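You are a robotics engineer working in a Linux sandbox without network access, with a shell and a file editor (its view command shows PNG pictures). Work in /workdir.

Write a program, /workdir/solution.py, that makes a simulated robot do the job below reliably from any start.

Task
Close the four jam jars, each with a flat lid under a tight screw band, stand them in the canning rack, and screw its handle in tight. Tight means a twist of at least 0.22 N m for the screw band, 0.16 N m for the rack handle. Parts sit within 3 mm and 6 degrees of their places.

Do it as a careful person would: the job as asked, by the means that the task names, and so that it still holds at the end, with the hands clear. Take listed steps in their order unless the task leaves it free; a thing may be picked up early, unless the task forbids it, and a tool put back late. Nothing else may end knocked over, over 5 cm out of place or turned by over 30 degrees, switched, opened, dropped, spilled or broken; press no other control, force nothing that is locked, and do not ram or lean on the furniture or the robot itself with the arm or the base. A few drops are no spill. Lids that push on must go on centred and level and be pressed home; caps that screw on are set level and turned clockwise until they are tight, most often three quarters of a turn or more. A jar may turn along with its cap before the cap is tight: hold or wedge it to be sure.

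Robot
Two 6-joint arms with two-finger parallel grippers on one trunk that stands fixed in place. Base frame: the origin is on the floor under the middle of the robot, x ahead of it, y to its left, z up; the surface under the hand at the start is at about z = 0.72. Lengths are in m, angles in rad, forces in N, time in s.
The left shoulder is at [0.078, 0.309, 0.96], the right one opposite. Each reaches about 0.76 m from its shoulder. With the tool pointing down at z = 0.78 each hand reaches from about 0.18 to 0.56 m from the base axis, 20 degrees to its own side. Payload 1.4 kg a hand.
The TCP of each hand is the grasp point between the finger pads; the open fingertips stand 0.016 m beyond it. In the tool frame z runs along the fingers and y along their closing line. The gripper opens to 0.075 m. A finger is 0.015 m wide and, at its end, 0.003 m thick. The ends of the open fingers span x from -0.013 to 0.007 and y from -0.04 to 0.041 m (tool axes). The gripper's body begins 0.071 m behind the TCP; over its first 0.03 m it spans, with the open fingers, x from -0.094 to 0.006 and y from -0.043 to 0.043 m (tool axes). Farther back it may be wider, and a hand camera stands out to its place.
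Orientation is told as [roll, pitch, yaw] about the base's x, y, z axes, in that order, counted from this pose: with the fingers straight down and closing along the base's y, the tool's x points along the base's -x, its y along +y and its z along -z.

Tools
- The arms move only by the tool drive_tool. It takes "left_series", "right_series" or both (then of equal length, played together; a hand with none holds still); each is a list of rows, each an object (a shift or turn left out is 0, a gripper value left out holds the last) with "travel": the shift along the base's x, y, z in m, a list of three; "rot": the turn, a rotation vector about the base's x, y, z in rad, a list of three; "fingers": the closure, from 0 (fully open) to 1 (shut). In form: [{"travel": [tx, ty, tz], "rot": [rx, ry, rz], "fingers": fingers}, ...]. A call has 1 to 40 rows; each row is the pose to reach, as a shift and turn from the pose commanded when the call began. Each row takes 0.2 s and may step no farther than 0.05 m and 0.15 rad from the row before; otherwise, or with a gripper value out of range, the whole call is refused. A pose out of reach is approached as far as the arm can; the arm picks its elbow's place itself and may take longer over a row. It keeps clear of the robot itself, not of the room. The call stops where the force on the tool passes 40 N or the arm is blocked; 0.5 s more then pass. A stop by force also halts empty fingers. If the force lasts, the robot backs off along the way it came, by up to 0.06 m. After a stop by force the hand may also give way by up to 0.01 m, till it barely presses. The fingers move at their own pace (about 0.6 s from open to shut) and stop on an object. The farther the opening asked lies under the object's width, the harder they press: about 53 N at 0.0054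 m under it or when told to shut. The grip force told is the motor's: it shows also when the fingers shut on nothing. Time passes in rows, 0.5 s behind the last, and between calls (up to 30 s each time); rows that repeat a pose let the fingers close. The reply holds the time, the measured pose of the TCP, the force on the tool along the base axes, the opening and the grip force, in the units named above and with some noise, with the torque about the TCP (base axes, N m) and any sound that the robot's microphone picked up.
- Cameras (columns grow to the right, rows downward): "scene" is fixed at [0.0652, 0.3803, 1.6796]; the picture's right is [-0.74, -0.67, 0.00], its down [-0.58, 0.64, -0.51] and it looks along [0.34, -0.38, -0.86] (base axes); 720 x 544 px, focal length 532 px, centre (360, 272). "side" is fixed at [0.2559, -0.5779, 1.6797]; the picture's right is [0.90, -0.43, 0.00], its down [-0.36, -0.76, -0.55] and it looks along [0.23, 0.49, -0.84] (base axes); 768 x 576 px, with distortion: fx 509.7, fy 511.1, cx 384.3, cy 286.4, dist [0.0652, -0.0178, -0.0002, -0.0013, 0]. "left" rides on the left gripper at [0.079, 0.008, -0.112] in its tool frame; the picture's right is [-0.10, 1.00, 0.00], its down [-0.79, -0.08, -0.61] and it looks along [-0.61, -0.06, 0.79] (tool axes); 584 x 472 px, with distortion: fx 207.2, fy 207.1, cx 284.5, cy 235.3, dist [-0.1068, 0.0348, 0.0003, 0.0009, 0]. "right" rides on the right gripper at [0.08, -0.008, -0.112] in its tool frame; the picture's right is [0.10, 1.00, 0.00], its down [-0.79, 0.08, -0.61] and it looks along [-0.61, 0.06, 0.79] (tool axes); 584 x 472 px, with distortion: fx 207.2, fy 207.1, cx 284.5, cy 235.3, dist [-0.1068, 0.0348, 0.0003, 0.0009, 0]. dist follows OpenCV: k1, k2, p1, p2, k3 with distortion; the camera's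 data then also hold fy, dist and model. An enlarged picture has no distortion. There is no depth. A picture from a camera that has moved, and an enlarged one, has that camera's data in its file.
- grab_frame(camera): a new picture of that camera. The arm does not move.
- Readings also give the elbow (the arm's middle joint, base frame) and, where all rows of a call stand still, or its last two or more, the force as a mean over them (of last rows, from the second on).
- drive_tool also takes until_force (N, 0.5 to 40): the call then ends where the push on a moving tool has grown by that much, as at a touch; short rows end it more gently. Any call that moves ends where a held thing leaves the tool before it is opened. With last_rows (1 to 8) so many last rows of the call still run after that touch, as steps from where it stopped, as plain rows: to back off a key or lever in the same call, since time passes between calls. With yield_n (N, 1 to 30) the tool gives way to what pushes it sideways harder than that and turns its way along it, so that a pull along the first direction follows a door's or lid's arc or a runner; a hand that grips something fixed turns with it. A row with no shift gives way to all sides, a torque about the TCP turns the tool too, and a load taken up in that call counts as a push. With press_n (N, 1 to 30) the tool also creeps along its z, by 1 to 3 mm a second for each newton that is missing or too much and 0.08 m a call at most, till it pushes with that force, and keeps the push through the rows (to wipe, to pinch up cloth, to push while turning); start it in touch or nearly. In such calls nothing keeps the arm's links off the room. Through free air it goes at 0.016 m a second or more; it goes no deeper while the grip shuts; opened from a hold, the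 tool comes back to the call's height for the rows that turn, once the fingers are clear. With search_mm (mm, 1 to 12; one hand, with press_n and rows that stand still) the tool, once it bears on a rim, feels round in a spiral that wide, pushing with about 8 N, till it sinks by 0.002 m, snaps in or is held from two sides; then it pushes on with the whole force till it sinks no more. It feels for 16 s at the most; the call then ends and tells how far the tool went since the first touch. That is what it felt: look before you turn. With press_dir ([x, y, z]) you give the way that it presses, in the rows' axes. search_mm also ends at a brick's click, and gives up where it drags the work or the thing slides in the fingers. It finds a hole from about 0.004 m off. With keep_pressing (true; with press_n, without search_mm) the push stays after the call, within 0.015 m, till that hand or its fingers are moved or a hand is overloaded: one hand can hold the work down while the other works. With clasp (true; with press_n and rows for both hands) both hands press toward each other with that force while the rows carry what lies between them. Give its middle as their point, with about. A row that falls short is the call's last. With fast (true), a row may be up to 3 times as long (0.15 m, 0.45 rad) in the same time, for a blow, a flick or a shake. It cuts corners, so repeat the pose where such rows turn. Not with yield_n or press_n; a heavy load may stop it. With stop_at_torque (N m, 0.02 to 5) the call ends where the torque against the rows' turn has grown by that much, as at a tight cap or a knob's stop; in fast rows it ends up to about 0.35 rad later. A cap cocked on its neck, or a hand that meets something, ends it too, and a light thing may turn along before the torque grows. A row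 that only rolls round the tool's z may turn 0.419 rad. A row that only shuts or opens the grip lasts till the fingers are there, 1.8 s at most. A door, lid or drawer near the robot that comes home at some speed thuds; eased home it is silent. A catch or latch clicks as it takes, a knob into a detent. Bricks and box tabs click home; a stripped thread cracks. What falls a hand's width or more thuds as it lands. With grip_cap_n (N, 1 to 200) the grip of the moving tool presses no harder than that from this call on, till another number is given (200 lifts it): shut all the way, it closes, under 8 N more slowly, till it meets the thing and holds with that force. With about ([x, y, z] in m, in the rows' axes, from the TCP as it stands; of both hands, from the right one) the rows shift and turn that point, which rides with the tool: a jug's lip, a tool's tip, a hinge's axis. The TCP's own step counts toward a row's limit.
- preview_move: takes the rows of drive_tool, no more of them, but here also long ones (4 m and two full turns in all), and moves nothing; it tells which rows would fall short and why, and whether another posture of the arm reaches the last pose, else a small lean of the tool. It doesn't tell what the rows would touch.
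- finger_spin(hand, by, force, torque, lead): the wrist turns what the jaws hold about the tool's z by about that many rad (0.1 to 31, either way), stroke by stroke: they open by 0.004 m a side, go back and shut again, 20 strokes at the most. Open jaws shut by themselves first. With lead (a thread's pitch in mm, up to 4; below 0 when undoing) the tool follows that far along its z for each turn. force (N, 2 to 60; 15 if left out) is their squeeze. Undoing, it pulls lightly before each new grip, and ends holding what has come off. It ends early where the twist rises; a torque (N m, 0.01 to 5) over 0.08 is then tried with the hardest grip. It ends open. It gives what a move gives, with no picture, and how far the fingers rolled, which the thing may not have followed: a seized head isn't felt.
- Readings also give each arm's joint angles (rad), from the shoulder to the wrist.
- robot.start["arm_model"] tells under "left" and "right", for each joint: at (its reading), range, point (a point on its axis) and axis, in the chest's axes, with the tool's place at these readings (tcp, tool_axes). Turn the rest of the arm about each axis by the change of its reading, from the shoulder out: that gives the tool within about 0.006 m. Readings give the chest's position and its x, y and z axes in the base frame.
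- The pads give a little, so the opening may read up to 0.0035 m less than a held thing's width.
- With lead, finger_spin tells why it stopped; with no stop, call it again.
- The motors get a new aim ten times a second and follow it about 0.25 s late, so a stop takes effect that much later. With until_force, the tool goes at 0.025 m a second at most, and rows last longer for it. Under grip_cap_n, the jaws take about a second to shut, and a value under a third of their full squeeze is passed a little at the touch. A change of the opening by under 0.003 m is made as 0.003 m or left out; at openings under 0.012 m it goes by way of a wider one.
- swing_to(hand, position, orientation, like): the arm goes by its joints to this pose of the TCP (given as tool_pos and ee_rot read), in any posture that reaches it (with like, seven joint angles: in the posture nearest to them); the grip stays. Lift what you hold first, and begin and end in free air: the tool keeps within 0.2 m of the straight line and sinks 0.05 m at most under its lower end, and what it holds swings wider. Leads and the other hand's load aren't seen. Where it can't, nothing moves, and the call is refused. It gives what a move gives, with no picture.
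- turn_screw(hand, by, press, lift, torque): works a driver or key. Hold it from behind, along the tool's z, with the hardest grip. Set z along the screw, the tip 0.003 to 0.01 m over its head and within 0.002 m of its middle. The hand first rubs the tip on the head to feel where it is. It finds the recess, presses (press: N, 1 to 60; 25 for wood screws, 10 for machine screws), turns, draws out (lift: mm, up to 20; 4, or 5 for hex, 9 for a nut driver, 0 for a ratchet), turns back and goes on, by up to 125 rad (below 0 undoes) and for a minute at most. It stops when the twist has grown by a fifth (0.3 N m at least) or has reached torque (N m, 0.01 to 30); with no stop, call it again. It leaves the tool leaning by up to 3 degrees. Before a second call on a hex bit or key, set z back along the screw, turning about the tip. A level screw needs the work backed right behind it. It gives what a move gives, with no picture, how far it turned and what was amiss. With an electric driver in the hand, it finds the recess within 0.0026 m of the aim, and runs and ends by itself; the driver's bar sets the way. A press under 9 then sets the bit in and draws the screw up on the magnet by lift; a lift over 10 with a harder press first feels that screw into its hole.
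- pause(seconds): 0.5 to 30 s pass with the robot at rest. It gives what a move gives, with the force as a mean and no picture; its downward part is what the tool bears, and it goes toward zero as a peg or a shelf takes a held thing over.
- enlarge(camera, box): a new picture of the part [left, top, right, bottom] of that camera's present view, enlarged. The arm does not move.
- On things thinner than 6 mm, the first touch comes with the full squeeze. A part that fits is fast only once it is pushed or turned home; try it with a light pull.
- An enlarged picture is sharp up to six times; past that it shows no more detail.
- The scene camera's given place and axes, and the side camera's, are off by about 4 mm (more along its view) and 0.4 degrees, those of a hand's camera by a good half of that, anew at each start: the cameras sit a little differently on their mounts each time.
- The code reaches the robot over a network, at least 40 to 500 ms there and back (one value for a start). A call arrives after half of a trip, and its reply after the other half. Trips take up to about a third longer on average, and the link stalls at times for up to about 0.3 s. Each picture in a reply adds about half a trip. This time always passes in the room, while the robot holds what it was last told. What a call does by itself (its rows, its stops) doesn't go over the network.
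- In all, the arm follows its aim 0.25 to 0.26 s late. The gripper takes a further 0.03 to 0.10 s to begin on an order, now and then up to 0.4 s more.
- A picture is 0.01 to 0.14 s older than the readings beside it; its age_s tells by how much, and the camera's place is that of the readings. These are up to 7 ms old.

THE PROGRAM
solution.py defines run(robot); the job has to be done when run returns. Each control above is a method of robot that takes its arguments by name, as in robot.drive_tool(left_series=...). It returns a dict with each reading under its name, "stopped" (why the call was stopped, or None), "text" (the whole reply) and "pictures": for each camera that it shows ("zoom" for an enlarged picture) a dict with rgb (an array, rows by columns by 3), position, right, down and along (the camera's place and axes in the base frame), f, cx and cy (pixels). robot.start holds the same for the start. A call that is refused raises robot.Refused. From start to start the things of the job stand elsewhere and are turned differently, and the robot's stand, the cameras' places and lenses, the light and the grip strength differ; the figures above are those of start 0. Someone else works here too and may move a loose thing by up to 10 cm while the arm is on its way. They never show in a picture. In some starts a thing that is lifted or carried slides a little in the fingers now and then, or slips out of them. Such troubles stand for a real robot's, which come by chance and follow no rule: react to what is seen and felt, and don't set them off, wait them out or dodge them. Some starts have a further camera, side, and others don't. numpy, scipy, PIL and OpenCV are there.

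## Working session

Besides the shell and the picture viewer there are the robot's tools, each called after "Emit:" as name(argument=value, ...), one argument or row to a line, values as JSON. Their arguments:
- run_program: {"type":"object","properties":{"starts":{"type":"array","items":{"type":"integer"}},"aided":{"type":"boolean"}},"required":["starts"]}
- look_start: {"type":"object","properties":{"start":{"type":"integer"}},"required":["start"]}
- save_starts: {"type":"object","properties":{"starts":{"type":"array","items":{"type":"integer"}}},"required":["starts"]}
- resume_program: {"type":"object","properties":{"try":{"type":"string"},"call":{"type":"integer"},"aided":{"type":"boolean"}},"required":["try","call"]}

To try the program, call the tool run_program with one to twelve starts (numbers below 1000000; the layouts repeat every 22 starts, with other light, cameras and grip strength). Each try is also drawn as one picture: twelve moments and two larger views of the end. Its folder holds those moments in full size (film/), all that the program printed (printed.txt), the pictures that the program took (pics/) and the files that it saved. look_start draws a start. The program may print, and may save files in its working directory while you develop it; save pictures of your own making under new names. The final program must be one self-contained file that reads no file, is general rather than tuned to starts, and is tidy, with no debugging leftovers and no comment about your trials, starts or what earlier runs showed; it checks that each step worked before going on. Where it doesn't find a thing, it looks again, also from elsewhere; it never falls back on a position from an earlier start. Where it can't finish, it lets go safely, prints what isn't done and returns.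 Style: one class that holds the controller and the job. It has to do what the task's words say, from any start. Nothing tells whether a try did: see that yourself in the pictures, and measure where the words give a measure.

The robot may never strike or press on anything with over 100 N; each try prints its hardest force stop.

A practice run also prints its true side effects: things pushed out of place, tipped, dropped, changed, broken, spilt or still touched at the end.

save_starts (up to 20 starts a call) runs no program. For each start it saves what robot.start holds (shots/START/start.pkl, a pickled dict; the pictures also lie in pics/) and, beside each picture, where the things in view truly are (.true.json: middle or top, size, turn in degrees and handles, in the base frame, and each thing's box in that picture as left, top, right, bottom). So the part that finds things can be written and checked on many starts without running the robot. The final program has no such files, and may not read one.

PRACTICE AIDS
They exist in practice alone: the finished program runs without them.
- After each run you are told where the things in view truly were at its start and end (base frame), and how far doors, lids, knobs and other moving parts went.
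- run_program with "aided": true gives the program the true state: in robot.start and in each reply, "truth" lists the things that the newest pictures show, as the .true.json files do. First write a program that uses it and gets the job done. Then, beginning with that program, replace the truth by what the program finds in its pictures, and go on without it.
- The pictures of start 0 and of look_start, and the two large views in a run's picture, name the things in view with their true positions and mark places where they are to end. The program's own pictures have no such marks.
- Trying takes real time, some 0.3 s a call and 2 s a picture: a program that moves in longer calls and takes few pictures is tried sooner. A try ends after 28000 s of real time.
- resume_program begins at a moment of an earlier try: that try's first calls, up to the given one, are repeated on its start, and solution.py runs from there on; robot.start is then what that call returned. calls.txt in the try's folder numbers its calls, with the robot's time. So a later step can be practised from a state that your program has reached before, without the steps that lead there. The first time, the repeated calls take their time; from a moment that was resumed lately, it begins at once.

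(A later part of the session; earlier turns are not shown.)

```bash
cd /workdir; cat src/e_world.py src/e_z_find.py
```

```text
# ---------------------------------------------------------------- the things

BODIES = {
    "jar": [(0.028, -0.033, 0.018), (0.0255, 0.018, 0.033)],
    "lid": [(0.025, -0.002, 0.002)],
    "band": [(0.0285, -0.007, 0.007)],
    "handle": [(0.008, -0.051, -0.033), (0.005, -0.033, 0.025), (0.016, 0.025, 0.051)],
    "pedestal": [(0.016, -0.011, -0.002)],
    "rack": [(0.098, -0.004, 0.0), (0.01, 0.0, 0.022)],
}
RINGS = 0.044 * np.array([(1, 1, 0), (-1, 1, 0), (-1, -1, 0), (1, -1, 0)])
LOOSE = ("jar", "band", "lid", "handle")
BARE, LIDDED, BANDED = range(3)
# how high over a jar's middle a lid lies, a band rests on its thread and a band is home
LID_SEAT, BAND_START, BAND_SEAT = 0.033, 0.036, 0.030
# how high over the rack's plate the handle's middle is when it rests on its thread, and when it is home
HANDLE_START, HANDLE_SEAT = 0.063, 0.059
# the shape that a thing is known by, and the least contrast that counts
MARKS = {"jar": (JAR, 0.3), "lid": (LID, 0.3), "band": (BAND, 0.5), "handle": (HANDLE, 0.3), "rack": (HOLES, 0.45)}


class Thing:
    """A part of the job: its kind and pose, and for a jar how far its closing has got."""

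    def __init__(self, kind, pose, stage=BARE):
        self.kind, self.pose = kind, pose
        self.stage, self.cap, self.screwed, self.tight = stage, LID_SEAT, 0.0, False

    @property
    def place(self):
        return self.pose[:3, 3]

    @property
    def axis(self):
        return self.pose[:3, 2]

    @property
    def upright(self):
        return self.axis[2] > 0.98

    @property
    def extent(self):
        return {"board": 0.2, "rack": 0.1}.get(self.kind, 0.055)

    @property
    def pinch(self):
        if self.stage == BANDED and self.upright:
            return PINCH["closed jar"]._replace(height=self.cap)
        if self.kind == "lid":
            free = self.place[2] - (BOARD_Z if self.place[2] > BOARD_Z - 0.002 else TABLE_Z)
            return PINCH["lid"]._replace(depth=float(np.clip(0.0165 - free, 0.0095, 0.0145)))
        return PINCH[self.kind]._replace(length=0.066 * (self.kind == "jar" and self.stage == BARE))

    @property
    def foot(self):
        """The middle of its lower end, in its own frame."""
        return BODIES[self.kind][0][1] * UP

    def mark(self):
        """The shape to know it by, the least contrast that counts, and how far along its axis the shape sits."""
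        if self.stage == BANDED and self.axis[2] < 0.8:
            return BANDED_JAR, 0.32, 0.0
        return (*MARKS[(self.kind, "lid", "band")[self.stage]], self.cap if self.stage else 0.0)

    def slack(self):
        """How far a look may correct its place and its axes, as it rests."""
        if self.kind == "rack":
            rise, lean, spin = 0.002, 1e-4, 0.05
        elif self.kind == "jar" and self.upright:
            rise, lean, spin = 0.003 if self.stage else 0.0004, 0.01 if self.stage == BANDED else 1e-4, 1e-4
        elif self.kind == "handle" and self.upright:
            rise, lean, spin = 0.0004, 0.01, 1e-4
        elif self.kind == "jar" and abs(self.axis[2]) < 0.02:
            rise, lean, spin = 0.0004, 1e-4, 0.08
        else:
            rise, lean, spin = 0.002, *[0.01 if self.upright else 0.05] * 2
        return np.array([0.005, 0.005, rise, lean, lean, spin])

    def match(self, places, turns, views, slack, width=0.003, tries=4, stay=0.0):
        """The pose near one of these that fits the views best, and how plainly it shows: from 1 up it counts."""
        shape, least, height = self.mark()
        pose, score = search(shape, places + height * turns[:, :, 2], turns, views, slack, width, tries, stay * least)
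        return shifted(pose, -height * pose[:3, 2]), score / least

    def follow(self, pose, views, slack, wider, stay):
        """Matches it near a pose and, unless it shows plainly there, also so many times farther off."""
        lever, best = PINCH["handle"].height * (self.kind == "handle"), None
        for spread, count, width in ((slack, 200, 0.002), (slack * wider, 1500, 0.003)):
            places, turns = scatter(shifted(pose, lever * pose[:3, 2]), spread, count)
            found = self.match(places - lever * turns[:, :, 2], turns, views, slack, width, stay=0 if best else stay)
            best = found if not best or found[1] > best[1] + 0.3 else best
            if best[1] > 1.5:
                break
        return best

    def either_way(self, pose, plainness, views, slack):
        """An open jar looks much the same end for end: gives the better of the two matches."""
        if self.kind != "jar" or self.stage != BARE or plainness > 2.1:
            return pose, plainness
        other = self.match(*scatter(pose @ frame(np.zeros(3), DOWN), 1.4 * np.array(slack), 200), views, slack)
        return other if other[1] > plainness + 0.03 + 0.2 * pose[2, 2] else (pose, plainness)

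    def locate(self, views):
        """Looks for it where it was and then round about, and takes on its pose; tells if it is seen."""
        before, slack = self.pose, self.slack()
        pose, plainness = self.follow(before, views, slack, [5, 5, 1, 3, 3, 3], 10)
        pose, plainness = self.either_way(pose, plainness, views, slack)
        if plainness < 1:
            return False
        if self.stage == BANDED and self.upright:
            band = carry(pose, self.cap * UP)
            self.cap = self.cap if self.tight else band[2] - before[2, 3]
            pose = frame(band - self.cap * UP, np.eye(3))
        if self.kind != "handle" and between(pose[:3, 2], UP) < 0.05:
            pose = frame(pose[:3, 3], align(pose[:3, 2], UP) @ pose[:3, :3])
        turn = pose[:3, :3] if self.kind == "rack" else align(before[:3, 2], pose[:3, 2]) @ before[:3, :3]
        self.pose = frame(pose[:3, 3], turn)
        return True

    def cylinders(self):
        """(middle, radius, half height) of the cylinders that it fills, in its own frame."""
        solids = [((low + high) / 2 * UP, r, (high - low) / 2) for r, low, high in BODIES[self.kind]]
        if self.kind == "rack":
            solids += [(ring + 0.0155 * UP, 0.034, 0.0155) for ring in RINGS]
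        if self.stage > BARE:
            solids.append((0.029 * UP, 0.0285 if self.stage > LIDDED else 0.025, 0.007))
        return solids

    def corners(self, margin=0.0):
        """Points on the rims of its cylinders, in its own frame."""
        ring = heading(np.arange(12) * np.pi / 6)
        return np.vstack([middle + (r + margin) * ring + end * (half + margin) * UP
                          for middle, r, half in self.cylinders() for end in (-1, 1)])

    def hulls(self):
        """The corners of the convex pieces that hide what lies behind it, in its own frame."""
        if self.kind != "band":
            return [self.corners(0.001)]
        wall = box((0.019, 0.0305), 0, (-0.008, 0.008)) @ rot(np.arange(13)[:, None] * np.pi / 6 * UP)
        return np.hstack([wall[:-1], wall[1:]])

    def distance(self, points):
        """How far points lie outside it."""
        local = (points - self.place) @ self.pose[:3, :3]
        if self.kind == "board":
            return box_distance(np.maximum(local, local * [-1, -1, 1]) - BOARD_HALF)
        return np.min([box_distance(np.stack([np.linalg.norm((local - middle)[..., :2], axis=-1) - r,
                                              np.abs(local[..., 2] - middle[2]) - half], -1))
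                       for middle, r, half in self.cylinders()], 0)


def box_distance(beyond):
    return np.linalg.norm(np.maximum(beyond, 0), axis=-1) + np.minimum(beyond.max(-1), 0)


def clearance(poses, balls, things, floor=TABLE_Z):
    """How far balls that ride on each pose stay from the table and from the things."""
    points = poses[:, None, :3, 3] + balls[:, :3] @ poses[:, :3, :3].transpose(0, 2, 1)
    least = (points[..., 2] - floor - balls[:, 3]).min(1)
    for thing in things:
        near = np.sum((points - thing.place) ** 2, -1) < (thing.extent + balls[:, 3] + 0.03) ** 2
        if near.any():
            free = np.full(near.shape, np.inf)
            free[near] = thing.distance(points[near])
            least = np.minimum(least, (free - balls[:, 3]).min(1))
    return least


# where on its axis a thing is pinched, how far beyond the TCP that is, its width, the opening, the squeeze,
# how far the hand may be tilted from its axis, and its length if it can be taken end to end
Pinch = namedtuple("Pinch", "height depth width gap force tilt length", defaults=(0.0,))
PINCH = {"jar": Pinch(0.005, 0.005, 0.055, OPEN, 45, 2.8), "closed jar": Pinch(0.03, 0.009, 0.0555, OPEN, 200, 0.9),
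         "lid": Pinch(0.0, 0.0095, 0.049, 0.068, 15, 0.8), "band": Pinch(0.0, 0.012, 0.0555, OPEN, 30, 0.8),
         "handle": Pinch(0.037, 0.005, 0.031, 0.056, 200, 2.4)}
# how a thing can rest on the table: the height of its middle and its tilt
RESTING = {"jar": [(0.033, 0.0), (0.028, np.pi / 2)], "lid": [(0.002, 0.0)], "band": [(0.007, 0.0)],
           "handle": [(0.0135, 1.47)]}
STEP = np.radians(7.5)
AROUND = STEP * np.arange(48)
TILTS = STEP * np.r_[-19.5:-17.9:0.25, -17:18, 18:19.6:0.25]


def grips(pinch, turns=None):
    """The hand's poses in a thing's frame: by tilt from its axis, and by the angle round it.

    Something flat is taken with the lower corners of the fingertips, and a jar from below by its lower end.
    """
    if turns is None:
        turns = hand_turn(AROUND, TILTS[np.abs(TILTS) <= pinch.tilt, None])
        if pinch.length:
            turns = np.vstack([turns, hand_turn(AROUND, np.pi / 2, [[np.pi / 2], [-np.pi / 2]])])
    from_below = (turns[..., 2, 2:] > 0.72) * (pinch.length > 0)
    depth = np.where(from_below, 0.011, pinch.depth)
    corner = -0.004 * np.clip(turns[..., 2, :1] / 0.3, -1, 1) * (pinch.depth > 0.0125)
    point = (corner - 0.001) * [1, 0, 0] + depth * UP
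    height = np.where(endwise(turns)[..., None], 0.0, pinch.height - 0.025 * from_below)
    return frame(height * UP - (turns @ point[..., None])[..., 0], turns)


def endwise(grip):
    """Tells whether a hand, given in a thing's frame, closes along the thing's axis."""
    return np.abs(grip[..., 2, 1]) > 0.7


def centred(grip):
    """A thing's pose in the hand once the fingers have closed on it."""
    axis = grip[:3, 2]
    square = unit(axis * ([0, 1, 0] if endwise(grip.T) else [1, 0, 1]))
    return frame(grip[:3, 3] * [1, 0, 1], align(axis, square) @ grip[:3, :3])


def spun(pose, angles):
    """A pose, turned about its own axis."""
    return pose @ frame(np.zeros(3), rot(np.asarray(angles)[..., None] * UP))


def way_out(poses):
    """The direction in which open fingers leave a thing: upward, but across their closing line."""
    closing = poses[..., :3, 1]
    return unit(UP - closing[..., 2:] * closing)


PECKS = np.vstack([np.zeros(3), 0.002 * heading(np.radians([0, 120, 240, 300, 60, 180])),
                   0.0037 * heading(np.radians(np.arange(12) * 30))])
# the hand's model is so much larger than the hand
LEEWAY = 0.001
BAND_TURN, BAND_TWIST, HANDLE_PITCH, LAG = np.radians(540), 0.6, 0.001, 0.04


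# ---------------------------------------------------------------- finding things

AREA, CELL = np.array([[0.16, -0.74], [0.88, 0.54]]), 0.003
# a way to rest: the least and most height of the middle, the least and most tilt, and how unlikely it is
Rest = namedtuple("Rest", "low high least most odd", defaults=(0, 0, 0))
# how a thing is looked for: its kind and stage, how far along its axis its blob lies, the steps in colour that
# make the blob, as (inner radius, outer radius, cue), and its ways to rest
Form = namedtuple("Form", "kind stage height steps rests")
RING = [(0.014, 0.024, cue(light=-1.5)), (0.024, 0.036, STEEL), (0.012, 0.036, STEEL)]
DISC = [(0.016, 0.032, 1.2 * BRASS), (0.008, 0.032, 1.2 * BRASS)]
CAP = [(0.014, 0.025, BRASS), (0.024, 0.036, STEEL)]
RED, BALL = [(0.016, 0.044, cue(red=1.0, light=-0.35))], [(0.007, 0.024, KNOB)]
STANDING = [Rest(0.753, 0.753), Rest(0.769, 0.769)]
FALLEN = [Rest(0.7475, 0.7475, 1.57, 1.57, 0.1), Rest(0.7635, 0.7635, 1.57, 1.57, 0.1),
          Rest(0.747, 0.77, 0.2, 1.9, 0.2), Rest(0.753, 0.753, np.pi, np.pi, 0.3)]
FORMS = [Form("jar", BANDED, 0.037, CAP, [Rest(0.75, 0.756), Rest(0.766, 0.772)]),
         Form("jar", BANDED, 0.0, RED, FALLEN), Form("jar", LIDDED, 0.035, DISC, STANDING),
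         Form("jar", BARE, 0.0, RED, STANDING + FALLEN),
         Form("band", BARE, 0.007, RING, [Rest(0.727, 0.727), Rest(0.743, 0.743), Rest(0.73, 0.75, 0.1, 0.7, 0.15),
                                          Rest(0.785, 0.797, 0, 0.5, 0.15)]),
         Form("lid", BARE, 0.0, DISC, [Rest(0.722, 0.722), Rest(0.738, 0.738), Rest(0.747, 0.747),
                                       Rest(0.725, 0.749, 0, 0.6, 0.3), Rest(0.785, 0.79, 0, 0.2, 0.15)]),
         Form("handle", BARE, 0.038, BALL, [Rest(0.73, 0.752, 1.35, 1.55, 0.1), Rest(0.73, 0.752, 1.2, 1.85, 0.15),
                                            Rest(0.78, 0.79), Rest(0.762, 0.785, 0.1, 0.9, 0.2)])]


def leads(form, view):
    """Places where the view shows a blob of this form, with their strengths."""
    x, y = np.meshgrid(*(np.arange(a, b, CELL) for a, b in AREA.T), indexing="ij")
    places = np.stack([x, y, form.rests[0].high + 0.004 + form.height * (not form.rests[0].most) + 0 * x], -1)
    pixels = view.project(places)[0]
    across = view.pose[:3, :2].T if form.steps is RED or form.steps is BALL else np.eye(3)[:2]
    slopes = np.stack([view.project(places + 0.01 * way)[0] - pixels for way in across], -1) / 0.01
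    strength = np.zeros(x.shape, np.float32)
    for inner, outer, colour in form.steps:
        level = np.where(view.clear, view.features @ colour[:4], np.nan).astype(np.float32)
        for way in heading(AROUND[::3])[:, :2]:
            step = slopes[..., 0] * way[0] + slopes[..., 1] * way[1]
            inside, outside = (view.read(level, pixels + r * step)[..., 0] for r in (inner, outer))
            strength += np.nan_to_num(np.clip(inside - outside, -0.3, 1)) / (16 * len(form.steps))
    strength = cv2.GaussianBlur(strength, (0, 0), form.steps[0][0] / CELL / (2 if form.steps is RED else 20))
    peaks = (strength > 0.3) & (strength >= cv2.dilate(strength, np.ones((13, 13))))
    return list(zip(strength[peaks], places[peaks]))


def resting_poses(form, rest, place, eye, spread):
    """Poses in one way of resting in which the blob of a form would be seen near a place."""
    random, (low, high, least, most, _) = np.random.default_rng(0), rest
    count = (700 if 0 < most < np.pi else 150) * (2 if spread > 0.015 else 1)
    turns = rot(random.uniform(least, most, (count, 1)) * heading(random.uniform(0, 2 * np.pi, count)))
    blob, sight = turns[:, :, 2] * form.height, (place - eye) / (place - eye)[2]
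    places = place + sight * (random.uniform(low, high, count) + blob[:, 2] - place[2])[:, None] - blob
    return places + random.uniform(-spread, spread, places.shape) * [1, 1, 0], turns


def best_views(views, place, count=3):
    """The views that show a place largest, each from another standpoint."""
    chosen, round_it = [], place + 0.02 * SIDES
    for view in sorted(views, key=lambda view: dist(view.eye, place) / view.f / unit(view.eye - place)[2]):
        if view.shows(view.project(round_it)[0]).sum() > 2 and all(dist(view.eye, v.eye) > 0.02 for v in chosen):
            chosen.append(view)
    return chosen[:count]


def unrest(thing, known):
    """How far a thing would hang in the air, or stick in the table or in what is known."""
    corners = carry(thing.pose, thing.corners())
    gaps = np.sort([np.min(corners[:, 2]) - TABLE_Z, *(other.distance(corners).min() for other in known)])
    propped = thing.kind == "jar" and 0.1 < abs(thing.axis[2]) < 0.99
    lacking = min(gaps[1] - 0.004, 0.003) if propped else 0
    return max(gaps[0] - (0.012 if thing.kind == "lid" else 0.004), -0.004 - gaps[0], lacking, 0)


def explain(form, views, known, place, eye, spread):
    """The thing of this form that best explains a blob, as (plainness, thing)."""
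    options = []
    for rest in form.rests:
        places, turns = resting_poses(form, rest, place, eye, spread)
        thing = Thing(form.kind, frame(places[0], turns[0]), form.stage)
        lean, tilted = min(rest.most - rest.least, 0.05) + 1e-4, 0 < rest.most < np.pi
        slack = [0.007, 0.007, 0.0005 + (rest.high - rest.low) / 10, lean, lean, 0.1 if tilted else 1e-4]
        thing.pose, plainness = thing.match(places, turns, views, slack, 0.004, 4 if tilted else 1)
        if tilted:
            thing.pose, plainness = thing.either_way(thing.pose, plainness, views, slack)
        outside = dist(thing.place[:2], np.clip(thing.place[:2], *AREA))
        options.append((plainness - rest.odd - 60 * (unrest(thing, known) + outside), thing))
        if form.steps is RED and len(options) == 2 and max(options, key=first)[0] > 1.75:
            break
    return max(options, key=first)


def find(form, views, known, most):
    """What looks like this form at its most telling blobs, as (plainness, thing)."""
    found, tried = [], []
    spread = 0.018 if form.steps is RED else 0.5 * form.steps[0][0] + 0.003
    blobs = [(strength, place, view.eye) for view in views for strength, place in leads(form, view)]
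    for _, place, eye in sorted(blobs, key=first, reverse=True):
        showing, sight = best_views(views, place), unit(place - eye)
        if len(found) == most or not showing or any(dist(np.cross(sight, at - place)) < near for at, near in tried):
            continue
        best = explain(form, showing, known, place, eye, spread)
        blob = carry(best[1].pose, form.height * UP)
        if best[0] > 0.6 and (best[0] < 1.5 or not best[1].upright):
            again = explain(form, best_views(views, blob) or showing, known, blob, eye, 0.002 if best[0] > 1.2 else spread)
            best = max(best, again, key=first)
        tried += [(place, 0.024), (carry(best[1].pose, form.height * UP), 0.024)] if best[0] > 1.2 else [(place, 0.015)]
        found.append(best)
    return found


def find_board(views, side):
    """The board on one side of the rack, from views that share a standpoint."""
    guess, slack = frame([0.55, 0.3 * side, BOARD_Z - BOARD_HALF[2]], np.eye(3)), [0.03, 0.03, 1e-4, 1e-4, 1e-4, 0.2]
    outline = board_outline(SIDES[:0], cue(grey=1.8, light=0.8))
    pose, _ = search(outline, *scatter(guess, [0.13, 0.25, 0, 0, 0, 0.7], 5000), views, slack, 0.012, 6)
    outline = board_outline(SIDES[SIDES @ carry(inverse(pose), views[0].eye) > 0.2], cue(0, 0, 0.6, 0.3, 1.2))
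    return Thing("board", search(outline, *scatter(pose, [0.02, 0.02, 0, 0, 0, 0.02], 600), views, slack, 0.002)[0])
```

```bash
cd /workdir; cat src/f_ctl.py src/g_cal.py src/h_plan.py
```

```text
# ---------------------------------------------------------------- the controller and the job

class Trouble(Exception):
    """A step did not work."""


class OutOfReach(Trouble):
    """No hand can get at any of some things as matters stand."""

    def __init__(self, things):
        super().__init__(f"no {things[0].kind} is within reach")
        self.things = things


class Canner:
    """Drives the robot and does the job."""

    def __init__(self, robot):
        self.robot = robot
        self.arms = [Arm("left", 1), Arm("right", -1)]
        self.cameras = robot.start["pictures"]
        self.scene = camera_pose(self.cameras["scene"])
        self.rack = Thing("rack", np.eye(4))
        self.things, self.lost, self.ghosts = [self.rack], [], []
        self.random, self.troubles, self.leeway = np.random.default_rng(0), 0, LEEWAY
        for arm in self.arms:
            arm.read(robot.start)
            arm.command = arm.joints
            arm.eye = inverse(arm.forward(arm.joints)) @ camera_pose(self.cameras[arm.name])

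    # ---- moving

    def call(self, control, **arguments):
        reply = getattr(self.robot, control)(**arguments)
        for arm in self.arms:
            arm.read(reply)
        return reply

    def move(self, arm, path, pace=1.0, gap=None, push=0.0, twist=0.0):
        """Takes the arm through these joint angles while it pushes down and twists."""
        path = np.array([arm.joints, *path])
        path = np.vstack([np.linspace(a, b, 9)[1:] for a, b in zip(path, path[1:])])
        before, leads, bends = arm.joints, arm.leads(path), arm.bends(path, push - arm.load, twist)
        creeping = CREEPING * (arm.straining | (np.ptp(path, axis=0) > 1e-6))
        aims = self.steps(arm, np.vstack([arm.command, path + leads + bends]), pace)
        aims = np.vstack([aims, aims[-1], aims[-1] - creeping * leads[-1]])
        stopped = None
        while len(aims) > 1 and not stopped:
            poses = arm.forward(aims[:41])
            turns = rotvec(poses[1:, :3, :3] @ poses[0, :3, :3].T)
            count = int(np.cumprod(np.linalg.norm(turns, axis=1) < 2.8).sum())
            rows = [{"travel": (pose - poses[0])[:3, 3].tolist(), "rot": turn.tolist()}
                    for pose, turn in zip(poses[1:count + 1], turns)]
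            if gap is not None:
                rows[0]["fingers"] = closure(gap)
            reply = self.call("drive_tool", **{arm.name + "_series": rows})
            stopped = reply["stopped"] or ("out of reach" in reply["text"] and "the hand fell short of its pose")
            aims = aims[count:]
        if stopped:
            arm.command, arm.bend, arm.straining, arm.unsure = arm.joints, np.zeros(6), False, np.full(6, 0.2)
            raise Trouble(stopped)
        arm.command, arm.bend, arm.straining = aims[-1], bends[-1], bool(push or twist)
        if not arm.straining:
            lead = (1 - CREEPING) * np.sign(leads[-1]) * JOINT_DRAG + arm.bend
            arm.trim(np.abs(arm.joints - before) > 3 * JOINT_DRAG, lead)

    @staticmethod
    def steps(arm, path, pace):
        """Joint angles along a path, evenly spread so that each step is one row."""
        poses = arm.forward(path)
        shift = np.linalg.norm(np.diff(poses[:, :3, 3], axis=0), axis=1) / 0.04
        turn = np.linalg.norm(rotvec(poses[1:, :3, :3] @ poses[:-1, :3, :3].transpose(0, 2, 1)), axis=1) / 0.12
        swing = np.abs(np.diff(path, axis=0)).max(1) / 0.15
        gone = np.r_[0, np.cumsum(np.max([shift, turn, swing], 0) / pace + 1e-9)]
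        easing = np.array([left for left in (0.6, 0.3, 0.1, 0.0) if left < 0.7 * gone[-1]])
        marks = np.r_[np.linspace(0, gone[-1] - easing[0], int(np.ceil(gone[-1])) + 1), gone[-1] - easing[1:]]
        return np.column_stack([np.interp(marks, gone, joint) for joint in path.T])

    @staticmethod
    def line(arm, start, end):
        """Joint angles that take the hand straight from one pose to another."""
        turn = rotvec(end[:3, :3] @ start[:3, :3].T)
        count = 1 + int(max(dist(start[:3, 3], end[:3, 3]) / 0.01, dist(turn) / 0.1))
        share = np.linspace(0, 1, count + 1)[1:, None]
        return arm.joints_for(frame(start[:3, 3] + share * (end - start)[:3, 3], rot(share * turn) @ start[:3, :3]))

    def glide(self, arm, pose, pace=0.4):
        self.move(arm, self.line(arm, arm.pose, pose), pace)

    def settle(self, arm, pose, point, within):
        """Brings a point of the hand to where it would be at the pose, within about so much along x, y and z.

        It works with the arm's first joints, which move most finely; tells how far the point is still off.
        """
        goal = carry(pose, point)
        for slack in np.linspace(1, 2, 12):
            miss = (goal - carry(arm.pose, point)) / within
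            if dist(miss) < slack:
                break
            places = arm.pose_at(arm.joints + 1e-4 * np.eye(7, 6)) @ np.r_[point, 1]
            slopes = (places[:3, :3] - places[6, :3]) / 1e-4 / within
            for used in ([0], [2], [0, 2], [0, 1, 2]):
                step = np.zeros(6)
                step[used] = np.linalg.solve(slopes[used] @ slopes[used].T + 2e3 * np.eye(len(used)),
                                             slopes[used] @ miss)
                if dist(miss - step[:3] @ slopes) < 0.6 * slack:
                    break
            step += np.sign(step) * (np.sign(step) * arm.play + JOINT_PLAY)
            self.move(arm, [arm.joints + step], 0.1 if arm.steadiness(arm.joints) > 0.8 else 1.0)
        return dist(goal, carry(arm.pose, point))

    def fingers(self, arm, gap, force=200):
        self.call("drive_tool", **{arm.name + "_series": [{"fingers": closure(gap)}] * 3}, grip_cap_n=force)

    # ---- looking

    def look(self, source, place, size, bare=False):
        """An enlarged picture, so high round a place, from an arm's camera or with None from the scene's."""
        name, pose, told = "scene", self.scene, camera_pose(self.cameras["scene"])
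        if source:
            name, pose = source.name, source.pose @ source.mount() @ source.eye
            told = source.forward(source.joints) @ source.eye
        lens, local = self.cameras[name], carry(inverse(pose), place)
        if local[2] < 0.4 * dist(local):
            raise Trouble(f"the {name} camera faces away")
        flat = local[:2] / local[2]
        k1, k2 = lens.get("dist", (0, 0))[:2]
        pixel = [lens["cx"], lens["cy"]] + lens["f"] * flat * (1 + k1 * flat @ flat + k2 * (flat @ flat) ** 2)
        full = np.array(lens["rgb"].shape[1::-1], float)
        half = full / full[1] * np.clip(lens["f"] * size / 2 / dist(local), 30, full[1] / 2)
        pixel = np.clip(pixel, half, full - half)
        picture = self.robot.enlarge(camera=name, box=[*pixel - half, *pixel + half])["pictures"]["zoom"]
        hulls = [hull for arm in self.arms for hull in arm.hulls()[:3 if arm is source else None] if not bare]
        return View(picture, pose @ inverse(told) @ camera_pose(picture)).without(hulls)

    # ---- calibrating

    def park(self, arm):
        """Takes the hand up and out to its own side."""
        bearing = 1.2 * arm.side
        rest = frame(arm.shoulder + 0.27 * heading(bearing) - 0.01 * UP, hand_turn(bearing, 0.0))
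        if dist(arm.pose[:3, 3], rest[:3, 3]) > 0.03:
            self.travel(arm, rest)

    def find_rack(self, least):
        """Finds the rack with the scene's camera; gives its pose as that tells it."""
        middle = frame([0.52, -0.05, RACK_Z], np.eye(3))
        view = self.look(None, middle[:3, 3], 0.7)
        level = np.array([0.02, 0.02, 1e-4, 1e-4, 1e-4, 1e-4])
        pose, _ = search(PLATE, *scatter(middle, [0.22, 0.28, 0, 0, 0, 0], 4000), [view], level, 0.012, 6)
        view = self.look(None, pose[:3, 3], 0.25)
        pose, _ = search(PLATE, *scatter(pose, [0.01, 0.01, 0, 0, 0, 0], 200), [view], level)
        poses = scatter(pose, [0.002, 0.002, 0, 0, 0, np.pi / 4], 3000)
        pose, score = search(HOLES, *poses, [view], [0.01, 0.01, 0.005, 0.006, 0.006, 0.05], 0.002)
        if score < least:
            raise Trouble("the rack isn't seen")
        self.rack.pose = frame(np.r_[pose[:2, 3], RACK_Z], align(pose[:3, 2], UP) @ pose[:3, :3])
        return pose

    def prepare(self):
        """Sets the scene's camera and then the arms right by the rack."""
        seen = self.find_rack(0.45)
        self.scene = self.rack.pose @ inverse(seen) @ self.scene
        for arm in self.arms:
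            arm.ready = arm.ready or self.calibrate(arm)
            if not arm.ready:
                raise Trouble(f"the {arm.name} hand's camera doesn't find the rack")

    def outlooks(self, arm, place):
        """Many poses high over the work from which the hand's camera sees a place."""
        low, high = [-0.15, 0.24, 0.89, -0.1, -1.6, -0.9], [0.85, 0.6, 0.98, 0.75, 1.6, 0.9]
        aside, reach, height, tilt, spin, skew = self.random.uniform(low, high, (20000, 6)).T
        bearing = arm.bearing(place) + arm.side * aside
        places = arm.shoulder * [1, 1, 0] + reach[:, None] * heading(bearing) + height[:, None] * UP
        poses = frame(places, hand_turn(bearing + skew, tilt, spin - skew))
        joints, cameras = arm.joints_for(poses), poses @ arm.eye
        x, y, depth = np.einsum("ni,nij->jn", place - cameras[:, :3, 3], cameras[:, :3, :3])
        away = np.sqrt(x ** 2 + y ** 2 + depth ** 2)
        return poses[(arm.room(joints) > 0.2) & (arm.body_room(joints) > 0.02) & (0.3 < places[:, 0])
                     & (places[:, 0] < 0.56) & (away < 0.38) & (arm.side * places[:, 1] > -0.08)
                     & (np.abs(x) < 0.85 * depth) & (-0.8 * depth < y)
                     & (y < np.where(np.abs(x) < 0.6 * depth, -0.2, 0.2) * depth)
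                     & (cameras[:, 2, 3] - place[2] > 0.6 * away)]

    def stations(self, arm, place, count):
        """Outlooks on a place that are unlike each other."""
        poses = self.outlooks(arm, place)
        if not len(poses):
            return []
        joints = arm.joints_for(poses) * [3, 2, 2, 1.5, 1.5, 1]
        chosen = [int(np.argmin(np.linalg.norm(joints - joints.mean(0), axis=1)))]
        while len(chosen) < count:
            chosen.append(int(np.argmax(np.linalg.norm(joints[:, None] - joints[chosen], axis=-1).min(1))))
        return poses[chosen]

    def calibrate(self, arm):
        """Learns where the hand truly is, from the rack and the fingertips as its camera sees them."""
        arm.sightings, fingertips = [], []
        for station in self.stations(arm, self.rack.place, 12):
            self.travel(arm, station)
            here = arm.pose @ arm.mount()
            if len(fingertips) < 3:
                view = self.look(arm, arm.pose[:3, 3], 0.1, bare=True)
                view.pose = inverse(here) @ view.pose
                fingertips.append(view)
            doubt = (0.035, 0.12, 0.12) if len(arm.sightings) < 3 else (0.015, 0.04, 0.04)
            pose, score = fit_rack([self.look(arm, self.rack.place, 0.25)], self.rack.pose, *doubt)
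            if score > 0.55:
                arm.sightings.append((arm.joints + arm.play, inverse(here) @ pose, self.rack.pose))
                misses = arm.calibrate()
                if misses.max() > 4:
                    del arm.sightings[int(np.argmax(misses))]
            if len(arm.sightings) >= 8:
                break
        slack = np.array([0.007, 0.004, 0.007, 0.001, 0.001, 0.001])
        tips, _ = search(finger_outline(arm.gap), *scatter(np.eye(4), slack, 300), fingertips, slack, 0.002)
        arm.usual[12:15], arm.doubt[12:15] = -tips[:3, 3], 0.0007
        self.park(arm)
        return len(arm.sightings) >= 6 and arm.calibrate().max() < 4

    # ---- travelling

    def other(self, arm):
        return self.arms[arm is self.arms[0]]

    def obstacles(self, *left_out):
        """What a hand has to keep clear of."""
        left_out += tuple(arm.held for arm in self.arms)
        return [thing for thing in self.things if thing not in left_out]

    def bulk(self, arm, gap=None):
        """Balls that fill the hand and outline what it holds."""
        balls = hand_balls(max(arm.gap, gap or 0))
        if not arm.held:
            return balls
        corners = carry(arm.grip, arm.held.corners())
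        return np.vstack([balls, np.c_[corners, np.full(len(corners), 0.001)]])

    def travel(self, arm, goal, gap=None):
        """Takes the hand and what it holds to a pose, over everything that lies between."""
        start, balls, things = arm.pose, self.bulk(arm, gap), [*self.obstacles(), self.other(arm)]
        closest = min(arm.body_room(arm.joints), 0) - 0.005
        for detour in (0.0, 0.06, 0.12):
            for level in np.arange(min(start[2, 3], goal[2, 3]), 1.05, 0.012):
                up, down = (self.climb(arm, pose, level) for pose in (start, goal))
                if up is None or down is None:
                    break
                halfway = arm.joints_for(shifted(arm.pose_at((up[-1] + down[-1]) / 2), [detour, 0, 0]))
                across = np.vstack([np.linspace(up[-1], halfway, 25), np.linspace(halfway, down[-1], 25)])
                if (clearance(arm.pose_at(across), balls, things).min() > 0.014
                        and arm.body_room(across).min() > closest and arm.room(halfway) > 0):
                    return self.move(arm, [*up, halfway, *down[::-1]], 0.6 if arm.held else 1.0, gap=gap)
        raise Trouble("there is no free way")

    def climb(self, arm, pose, level):
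        """Joint angles from a pose up to a level, if there is a way; the hand draws in where it has to."""
        rise = max(level - pose[2, 3], 0)
        for inward in (0.0, 0.3, 0.8):
            top = shifted(pose, rise * (UP - inward * heading(arm.bearing(pose[:3, 3]))))
            path = np.vstack([arm.joints_for(pose), self.line(arm, pose, top)])
            if arm.room(path[-1]) > 0.02 or not rise:
                return path
        return None

    def rise(self, arm, height):
        path = self.climb(arm, arm.pose, arm.place[2] + height)
        if path is not None:
            self.move(arm, path, 0.4)
```

```bash
cd /workdir; cat src/h_see.py
```

```text
    # ---- keeping track of the things

    def parts(self, kind):
        return [thing for thing in self.things if thing.kind == kind]

    def pose_of(self, thing):
        return next((arm.pose @ arm.grip for arm in self.arms if arm.held is thing), thing.pose)

    def unhidden(self, view, subject=None):
        """A view without the known things that may stand before a subject; with none, without them all."""
        depth = np.inf if subject in (None, self.rack) else dist(view.eye, self.pose_of(subject)[:3, 3])
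        before = [thing for thing in self.things if thing is not subject and thing.kind in LOOSE
                  and dist(view.eye, self.pose_of(thing)[:3, 3]) < depth]
        return view.without(carry(self.pose_of(thing), hull) for thing in before for hull in thing.hulls())

    def look_at(self, thing, source):
        size = {"rack": 0.25, "handle": 0.16}.get(thing.kind, 0.12)
        return self.unhidden(self.look(source, self.pose_of(thing)[:3, 3], size), thing)

    def lose(self, thing):
        if thing is not self.rack:
            self.things.remove(thing)
            self.lost.append(thing)
            self.ghosts.append(thing)

    def stand(self, thing):
        """Sets an upright jar's pose down on the table, the rack or a board; its band stays as high as it is."""
        if thing.kind == "jar" and thing.upright:
            ground = BOARD_Z if thing.place[2] > 0.762 else TABLE_Z
            level = 0.033 + (RACK_Z if dist(thing.place[:2], self.rack.place[:2]) < 0.09 else ground)
            if thing.stage == BANDED:
                thing.cap = np.clip(thing.cap + thing.place[2] - level, BAND_SEAT, BAND_START)
            thing.pose = frame(np.r_[thing.place[:2], level], np.eye(3))

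    def sight(self, thing, arm):
        """Finds a thing's exact pose with the hand's camera."""
        for again in (False, True):
            if again:
                self.rise(arm, 0.025)
            if thing.locate([self.look_at(thing, arm)]):
                return
        self.lose(thing)
        raise Trouble(f"the {thing.kind} isn't where it should be")

    def check_grip(self, arm):
        """Sees how the thing lies in the fingers."""
        if abs(arm.gap - arm.pinch.width) > 0.004:
            raise Trouble(f"the {arm.held.kind} has slipped")
        view = self.look_at(arm.held, arm)
        view.pose = inverse(arm.pose) @ view.pose
        slack = np.array([0.004, 0.001, 0.004, 0.005, 0.02, 0.005])
        grip, plainness = arm.held.follow(arm.grip, [view], slack, [3, 1, 3, 1, 20, 1], 30)
        if plainness > 1:
            arm.grip = frame(grip[:3, 3], align(arm.grip[:3, 2], grip[:3, 2]) @ arm.grip[:3, :3])

    def gauge(self, arm):
        """Measures from several sides how the thing in the hand stands to the rack under it."""
        helper, thing, views = self.other(arm), arm.held, []
        foot = carry(arm.pose @ arm.grip, thing.foot)
        poses = self.outlooks(helper, (foot + self.rack.place) / 2)
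        poses = poses[clearance(poses, hand_balls(OPEN), [arm]) > 0.03]
        sights = (poses @ helper.eye)[:, :3, 3] - foot
        free = arm.distance(foot + np.linspace(0.1, 1, 19)[:, None, None] * sights).min(0, initial=0.02) > 0.015
        poses, sights = poses[free][:400], unit(sights[free][:400])
        spread = np.abs(np.cross(sights[:, None], sights)[..., 2])
        pair = poses[list(np.unravel_index(np.argmax(spread), spread.shape))] if len(poses) else []
        for source, station in [(None, None), (arm, None), *((helper, pose) for pose in pair)]:
            if station is not None:
                self.travel(helper, station)
            with suppress(Trouble):
                rack = copy(self.rack)
                if rack.locate([self.look_at(self.rack, source)]):
                    views.append(self.look_at(thing, source))
                    views[-1].pose = self.rack.pose @ inverse(rack.pose) @ views[-1].pose
        self.park(helper)
        if len(views) < 2:
            raise Trouble("the rack isn't where it was")
        slack = np.array([0.005, 0.005, 0.005, 0.08, 0.08, 1e-4])
        pose, plainness = thing.follow(arm.pose @ arm.grip, views, slack, [2, 2, 2, 3, 3, 1], 0)
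        if plainness < 1:
            raise Trouble(f"the {thing.kind} isn't seen in the hand")
        grip = inverse(arm.pose) @ pose
        arm.grip = frame(grip[:3, 3], align(arm.grip[:3, 2], grip[:3, 2]) @ arm.grip[:3, :3])

    def missing(self, kind):
        """How many things of a kind are neither known nor on a jar."""
        used = sum(jar.stage >= {"lid": LIDDED, "band": BANDED}.get(kind, np.inf) for jar in self.parts("jar"))
        return (1 if kind == "handle" else 4) - used - len(self.parts(kind))

    def confirm(self, thing, views):
        """Tells whether a thing may still be about where it was; one that has shifted is followed."""
        views, probe = [self.unhidden(view, thing) for view in views], copy(thing)
        showing = views[1:2] if thing is self.rack else best_views(views, thing.place)
        covered = thing.kind == "jar" and any(dist(part.place, thing.place + BAND_START * UP) < 0.02
                                              for part in self.parts("lid") + self.parts("band"))
        if covered or not showing:
            return True
        if not probe.locate(showing):
            return False
        if dist(probe.place, thing.place) > 0.012 or thing is self.rack:
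            thing.pose = probe.pose
        return True

    def seek(self, kind, views, least):
        """Adds to what is known the missing things of a kind that the views show so plainly.

        A find counts for less where such a thing was taken to be before, and then wasn't.
        """
        lost = [thing for thing in self.lost if thing.kind == kind]
        stage = max([BARE] + [thing.stage + (kind == "jar") for thing in lost])
        views = [self.unhidden(view) for view in views]
        found = [item for form in FORMS if form.kind == kind and form.stage <= stage
                 for item in find(form, views, self.obstacles(), self.missing(kind) + 3)]
        found = [(plainness - 0.25 * sum(dist(thing.place, ghost.place) < 0.02 for ghost in self.ghosts
                                         if ghost.kind == kind), thing) for plainness, thing in found if plainness > 1]
        for merit, thing in sorted(found, key=lambda item: -item[0] - 0.3 * item[1].stage):
            apart = all(dist(thing.place, other.place) > 0.04 for other in self.parts(kind))
            if merit > least and apart and self.missing(kind) > 0:
                self.things.append(thing)
                self.stand(thing)
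                if kind == "lid" and not lost and thing.upright and 0.744 < thing.place[2] < 0.75:
                    self.things.append(Thing("pedestal", thing.pose))
                if lost:
                    was = min(lost, key=lambda old: dist(old.place, thing.place) + 0.1 * abs(old.stage - thing.stage))
                    lost.remove(was)
                    self.lost.remove(was)
                    if was.stage == thing.stage == BANDED:
                        thing.screwed, thing.tight = was.screwed, was.tight
                        thing.cap = BAND_SEAT if was.tight else thing.cap

    def glance(self, arm, place):
        """Wide pictures of a place from two standpoints of the hand's camera."""
        views = []
        for station in self.stations(arm, place, 3)[::2]:
            self.travel(arm, station)
            views.append(self.look(arm, place, 0.42))
        self.park(arm)
        return views

    def survey(self):
        """Checks that everything is where it is thought to be, and looks for what is not."""
        views = [self.look(None, np.array([0.5, y, BOARD_Z]), 0.5) for y in (-0.42, -0.1, 0.22)]
        self.things = [thing for thing in self.things if thing.kind != "board"]
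        self.things += [find_board(views, side) for side in (1, -1)]
        for kind in LOOSE[::-1]:
            for thing in self.parts(kind):
                if thing in self.obstacles() and not self.confirm(thing, views):
                    self.lose(thing)
        if not self.confirm(self.rack, views):
            self.find_rack(0.2)
        for attempt, least in enumerate((1.3, 1.15, -np.inf)):
            if not any(self.missing(kind) > 0 for kind in LOOSE):
                return
            places = [thing.place for thing in self.lost[-2:] if not attempt]
            for place in places or [board.place - [0.12 * attempt, 0, 0] for board in self.parts("board")]:
                free = [arm for arm in self.arms if not arm.held] or self.arms
                views += self.glance(min(free, key=lambda arm: dist(arm.shoulder, place)), place)
            for kind in LOOSE:
                if self.missing(kind) > 0 and (kind == "jar" or attempt == 2 or not self.missing("jar")):
                    self.seek(kind, views, least)
```

```bash
cd /workdir; cat src/i_pick.py
```

```text
    # ---- planning

    def ease(self, arm, poses, gap, things):
        """How easily the hand takes each pose and leaves it again: 1 is freely, 0 hardly, -0.1 not at all."""
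        flat = poses.reshape(-1, 4, 4)
        ease, balls = np.full(len(flat), 1.1), hand_balls(gap)
        for rise in (0.0, 0.05, 0.02):
            able = np.flatnonzero(ease > -0.1)
            stops = frame(flat[able, :3, 3] + way_out(flat[able]) * rise, flat[able, :3, :3])
            joints = arm.joints_for(stops)
            room = arm.room(joints)
            ease[able] = np.min([ease[able], (room - 0.06) / 0.4, 1 + 0.1 * room], 0)
            keep = ease[able] > -0.1
            if not keep.any():
                break
            free = clearance(stops[keep], balls, things) + self.leeway
            ease[able[keep]] = np.min([ease[able[keep]], free / 0.01, arm.body_room(joints[keep]) / 0.015], 0)
        return np.minimum(ease, ease * arm.steadiness(arm.joints_for(flat))).reshape(poses.shape[:-2])

    def comfort(self, arm, thing, pose, *left_out):
        """How well each grip suits a thing at a pose: the easier and the more upright the better."""
        local = grips(thing.pinch)
        hands = pose @ local
        ease = self.ease(arm, hands, thing.pinch.gap, self.obstacles(thing, *left_out))
        lean, roll = np.arccos(-hands[..., 2, 2].clip(-1, 1)), np.abs(hands[..., 2, 1])
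        return np.where(ease > 0, ease - 0.6 * lean - roll - 0.5 * endwise(local), -np.inf)

    def free_spots(self, thing):
        """Places on the table before the robot, and how far each is from everything else."""
        x, y = np.meshgrid(np.arange(0.29, 0.39, 0.02), np.arange(-0.46, 0.29, 0.02))
        places = np.stack([x, y, TABLE_Z + 0.01 + 0 * x], -1).reshape(-1, 3)
        free = np.min([other.distance(places) + 0.03 * (other.kind in ("board", "rack"))
                       for other in self.things if other is not thing], 0)
        return places * [1, 1, 0], free

    def rests(self, thing):
        """Poses in which a thing can be put down on the way, to be taken anew."""
        places, free = self.free_spots(thing)
        merit = np.minimum(free, 0.12) - 0.3 * np.abs(places[:, 0] - 0.33)
        spots = [places[np.argmax(merit - 0.4 * np.abs(places[:, 1] - y))] for y in (-0.3, -0.15, 0.0, 0.15, 0.3)]
        return [frame(spot + (TABLE_Z + height) * UP, rot(tilt * heading(bearing)))
                for spot in spots for height, tilt in RESTING[thing.kind]
                for bearing in (AROUND[::6] if tilt else AROUND[:1])]

    def route(self, thing, goal, *left_out, stops=0):
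        """How best to take a thing to a goal with so many stops: (merit, arm, pose of the hand, first stop)."""
        best, vias = (-np.inf, None, None, None), self.rests(thing) if stops else []
        ahead = {arm: self.comfort(arm, thing, goal, *left_out).max(1) for arm in self.arms}
        ends = [(goal, ahead, np.inf)]
        resting = [{arm: self.comfort(arm, thing, via).max(1) for arm in self.arms} for via in vias]
        for _ in range(stops):
            ends = [(via, here, max(min(np.minimum(here[arm], there[arm]).max(), onward)
                                    for _, there, onward in ends for arm in self.arms))
                    for via, here in zip(vias, resting)]
        for arm in self.arms:
            taking = self.comfort(arm, thing, thing.pose)
            for end, there, onward in ends:
                legs = np.array(np.broadcast_arrays(taking, there[arm][:, None], min(onward, 1.1)))
                merit = legs.min(0) + 0.2 * legs.sum(0) + self.random.normal(0, 0.03 * self.troubles, taking.shape)
                if merit.max() > best[0]:
                    hand = thing.pose @ grips(thing.pinch)[np.unravel_index(np.argmax(merit), merit.shape)]
                    best = (merit.max(), arm, hand, end)
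        return best

    # ---- picking and placing

    def fetch(self, things, goal, *left_out):
        """Picks up the handiest of some things for a goal and gives the arm; None if it was only relayed."""
        for arm in self.arms:
            if arm.held in things:
                return arm
        for stops in range(3):
            plans = [(*self.route(thing, goal, *left_out, stops=stops), thing) for thing in things]
            merit, arm, hand, end, thing = max(plans, key=lambda plan: plan[0])
            if merit > -np.inf:
                self.take(arm, thing, hand)
                return self.put(arm, end) if stops else arm
        raise OutOfReach(things)

    def take(self, arm, thing, hand):
        """Looks at a thing from close by and picks it up."""
        self.park(self.other(arm))
        self.stow(arm)
        turn = (inverse(thing.pose) @ hand)[:3, :3]
        for _ in range(3):
            self.travel(arm, shifted(hand, 0.04 * way_out(hand)), thing.pinch.gap)
            expected = thing.pose
            self.sight(thing, arm)
            hand = thing.pose @ grips(thing.pinch, turn)
            if dist(thing.place, expected[:3, 3]) < 0.008 and between(thing.axis, expected[:3, 2]) < 0.15:
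                return self.grasp(arm, thing, hand)
            if self.ease(arm, hand, thing.pinch.gap, self.obstacles(thing)) <= -0.1:
                break
        raise Trouble(f"the {thing.kind} isn't where it was")

    def grasp(self, arm, thing, hand):
        pinch = thing.pinch
        if endwise(inverse(thing.pose) @ hand):
            pinch = pinch._replace(width=pinch.length)
        self.glide(arm, hand, 0.25)
        if self.settle(arm, hand, (0, 0, pinch.depth), (0.0015, 0.0015, 0.0015)) > 0.006:
            self.lose(thing)
            raise Trouble(f"the hand doesn't get to the {thing.kind}")
        if thing.kind == "lid" and pinch.depth > 0.0125:
            self.glide(arm, shifted(arm.pose, -0.003 * UP), 0.1)
        self.fingers(arm, 0, pinch.force)
        if abs(arm.gap - pinch.width) > 0.004:
            self.lose(thing)
            raise Trouble(f"the fingers missed the {thing.kind}")
        arm.held, arm.pinch, arm.grip = thing, pinch, centred(inverse(arm.pose) @ thing.pose)

    def bring(self, arm, goal, rise, target=None):
        """Takes what is in the hand high over a goal, and sees how it lies and where the goal's target is."""
        hands = spun(goal, AROUND) @ inverse(arm.grip)
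        ease = self.ease(arm, hands, arm.pinch.gap, self.obstacles(target))
        if ease.max() <= -0.1:
            raise Trouble(f"no room to put the {arm.held.kind}")
        best = np.argmax(np.where(ease > -0.1, ease + (ease > 0) - np.abs(hands[:, 2, 1]) - 0.6 * hands[:, 2, 2], -np.inf))
        goal = spun(goal, AROUND[best])
        aside = -0.02 * hands[best, :3, 0] * [1, 1, 0] * (target is not None and target.kind == "jar")
        self.travel(arm, shifted(hands[best], aside + (rise + 0.025) * UP))
        self.check_grip(arm)
        if not target:
            return goal
        before = target.pose
        self.sight(target, arm)
        if dist(target.place, before[:3, 3]) > 0.012:
            raise Trouble(f"the {target.kind} isn't where it was")
        return target.pose @ inverse(before) @ goal

    def guide(self, arm, stops, pace):
        """Takes what the hand holds through these poses."""
        hands = [arm.pose, *(stop @ inverse(arm.grip) for stop in stops)]
        self.move(arm, np.vstack([self.line(arm, a, b) for a, b in zip(hands, hands[1:])]), pace)

    def hover(self, arm, pose):
        """Comes down to a pose with what the hand holds, and gets its lower end exactly there."""
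        self.guide(arm, [shifted(pose, 0.012 * UP), pose], 0.2)
        self.centre(arm, pose)

    def centre(self, arm, pose):
        self.settle(arm, pose @ inverse(arm.grip), carry(arm.grip, arm.held.foot), (0.0005, 0.0005, 0.0015))

    def put(self, arm, goal):
        """Sets what the hand holds down on the table."""
        goal = self.bring(arm, goal, 0.004)
        self.guide(arm, [shifted(goal, 0.016 * UP), shifted(goal, 0.004 * UP)], 0.2)
        self.guide(arm, [shifted(goal, -0.001 * UP)], 0.1)
        thing = self.release(arm)
        thing.pose = frame(np.r_[thing.place[:2], goal[2, 3]], goal[:3, :3])
        self.sight(thing, arm)

    def stow(self, arm):
        """Frees the hand of what it holds, in whichever way that can be put down."""
        if arm.held:
            self.put(arm, max(self.rests(arm.held), key=lambda rest: rest[2, 2] + 9 * self.ease(
                arm, spun(rest, AROUND) @ inverse(arm.grip), arm.pinch.gap, self.obstacles()).max().clip(-1, 0.3)))

    def insert(self, arm, goal, rise, sink, pecks=7):
        """Lowers what the hand holds so far from over a goal; where it lands on a rim, it tries a little aside."""
        self.hover(arm, shifted(goal, rise * UP))
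        for aside in PECKS[:pecks]:
            over = shifted(goal, aside + rise * UP)
            if aside.any():
                self.guide(arm, [over], 0.1)
                self.centre(arm, over)
            self.guide(arm, [shifted(over, -(sink + 0.005) * UP)], 0.1)
            if (arm.pose @ arm.grip)[2, 3] < over[2, 3] - sink:
                return shifted(goal, aside)
            self.guide(arm, [over], 0.1)
        raise Trouble(f"the {arm.held.kind} doesn't go in")

    def relax(self, arm):
        if arm.straining:
            self.move(arm, [arm.joints], 0.5)

    def release(self, arm, gap=None):
        """Opens the fingers and takes the hand up and away; gives what it held."""
        self.relax(arm)
        thing, arm.held = arm.held, None
        thing.pose = arm.pose @ arm.grip
        self.stand(thing)
        self.fingers(arm, gap or arm.pinch.gap)
        self.move(arm, arm.feasible(self.line(arm, arm.pose, shifted(arm.pose, 0.035 * way_out(arm.pose)))), 0.4)
        return thing

    # ---- screwing

    def strokes(self, arm, thing):
        """The best pose to take an upright thing in for a clockwise stroke, and how long that stroke is."""
        hands = thing.pose @ grips(thing.pinch._replace(tilt=0.8))
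        ease = self.ease(arm, hands, thing.pinch.gap, self.obstacles(thing))
        ahead = np.minimum.accumulate([np.roll(ease, k, 1) for k in range(26)])
        steps = np.sum(ahead > 0, 0) - 1
        merit = steps + 0.1 * ahead.clip(0).sum(0) - 15 * np.arccos(-hands[..., 2, 2].clip(-1, 1))
        best = np.unravel_index(np.argmax(np.where(steps > 0, merit, -np.inf)), merit.shape)
        return hands[best], max(steps[best], 0) * STEP

    def regrip(self, arm, thing):
        """Takes an upright thing, turned back as far as the arm allows; gives the stroke that is free."""
        if arm.held:
            self.release(arm)
        hand, stroke = self.strokes(arm, thing)
        if not stroke:
            raise Trouble(f"no room to turn the {thing.kind}")
        self.take(arm, thing, hand)
        return stroke

    def turn(self, arm, seat, by, push, step=np.pi):
        """Turns what the hand holds clockwise about an upright axis, in steps; tells if the hand is held back.

        The wrist is a spring: where it lags behind its aim by LAG, it twists with a quarter of a newton metre.
        """
        self.move(arm, [arm.joints], 0.5, push=push)
        start = arm.pose @ arm.grip
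        start = frame(np.r_[seat[:2], start[2, 3]], align(start[:3, 2], UP) @ start[:3, :3])
        path = arm.feasible(arm.joints_for(spun(start, np.linspace(0, -by, 2 + int(by / 0.1))) @ inverse(arm.grip)))
        for piece in np.array_split(path, max(1, round(len(path) * 0.1 / step))):
            self.move(arm, piece, 0.8, push=push)
            if self.lag(arm, piece[-1]) > LAG:
                return True
        return False

    @staticmethod
    def lag(arm, joints):
        return rotvec(arm.pose[:3, :3] @ arm.pose_at(joints)[:3, :3].T)[2]

    def meeting(self, arm):
        """Poses for the hand that holds a jar by its band and for the other one to hold its glass."""
        helper, count = self.other(arm), 40000
        low, high = [0.3, -0.2, 0.81, -0.4, -0.4, 0, 0, 1.4], [0.42, 0.2, 0.95, 0.4, 0.4, 6.3, 6.3, 1.75]
        *place, pitch, roll, spin, around, tilt = np.random.default_rng(0).uniform(low, high, (count, 8)).T
        jars = frame(np.transpose(place), euler("XYZ", pitch, roll, spin))
        turns = hand_turn(around, np.where(np.arange(count) % 2, tilt, -tilt))
        sides = jars @ frame(-0.008 * UP - turns @ [-0.001, 0, 0.003], turns)
        stops = [(helper, sides), (arm, jars @ inverse(arm.grip)), (arm, spun(jars, -0.5) @ inverse(arm.grip)),
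                 (helper, sides @ frame(-0.06 * UP, np.eye(3)))]
        able, ease = np.arange(count), np.ones(count)
        for hand, poses in stops:
            ease[able] = np.minimum(ease[able], (hand.room(hand.joints_for(poses[able])) - 0.1) / 0.25)
            able = able[ease[able] > 0]
        for hand, poses in stops:
            free = clearance(poses[able], self.bulk(hand), self.obstacles())
            free = np.minimum(free, hand.body_room(hand.joints_for(poses[able])))
            ease[able] = np.minimum(ease[able], (free - 0.01) / 0.015)
        for _, poses in stops[1:3]:
            free = clearance(arm.pose @ inverse(poses[able]) @ sides[able], hand_balls(OPEN), [arm], floor=-1.0)
            ease[able] = np.minimum(ease[able], (free - 0.008) / 0.012)
        merit = np.where(ease > 0, ease - 6 * jars[:, 2, 3] - 0.8 * np.hypot(pitch, roll), -np.inf)
        best = int(np.argmax(merit))
        if ease[best] <= 0:
            raise Trouble("no room for both hands")
        return stops[1][1][best], sides[best]

    def strain(self, arm, twist):
        """Twists what the hand holds until it turns no more; gives the twist that the wrist then bears."""
        for _ in range(14):
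            before = arm.pose
            self.move(arm, [arm.joints], 0.3, twist=twist)
            axis = (arm.pose @ arm.grip)[:3, 2]
            if abs(rotvec(arm.pose[:3, :3] @ before[:3, :3].T) @ axis) < 0.005 or arm.room(arm.joints) < 0.15:
                break
        return float(arm.torque @ axis)
```

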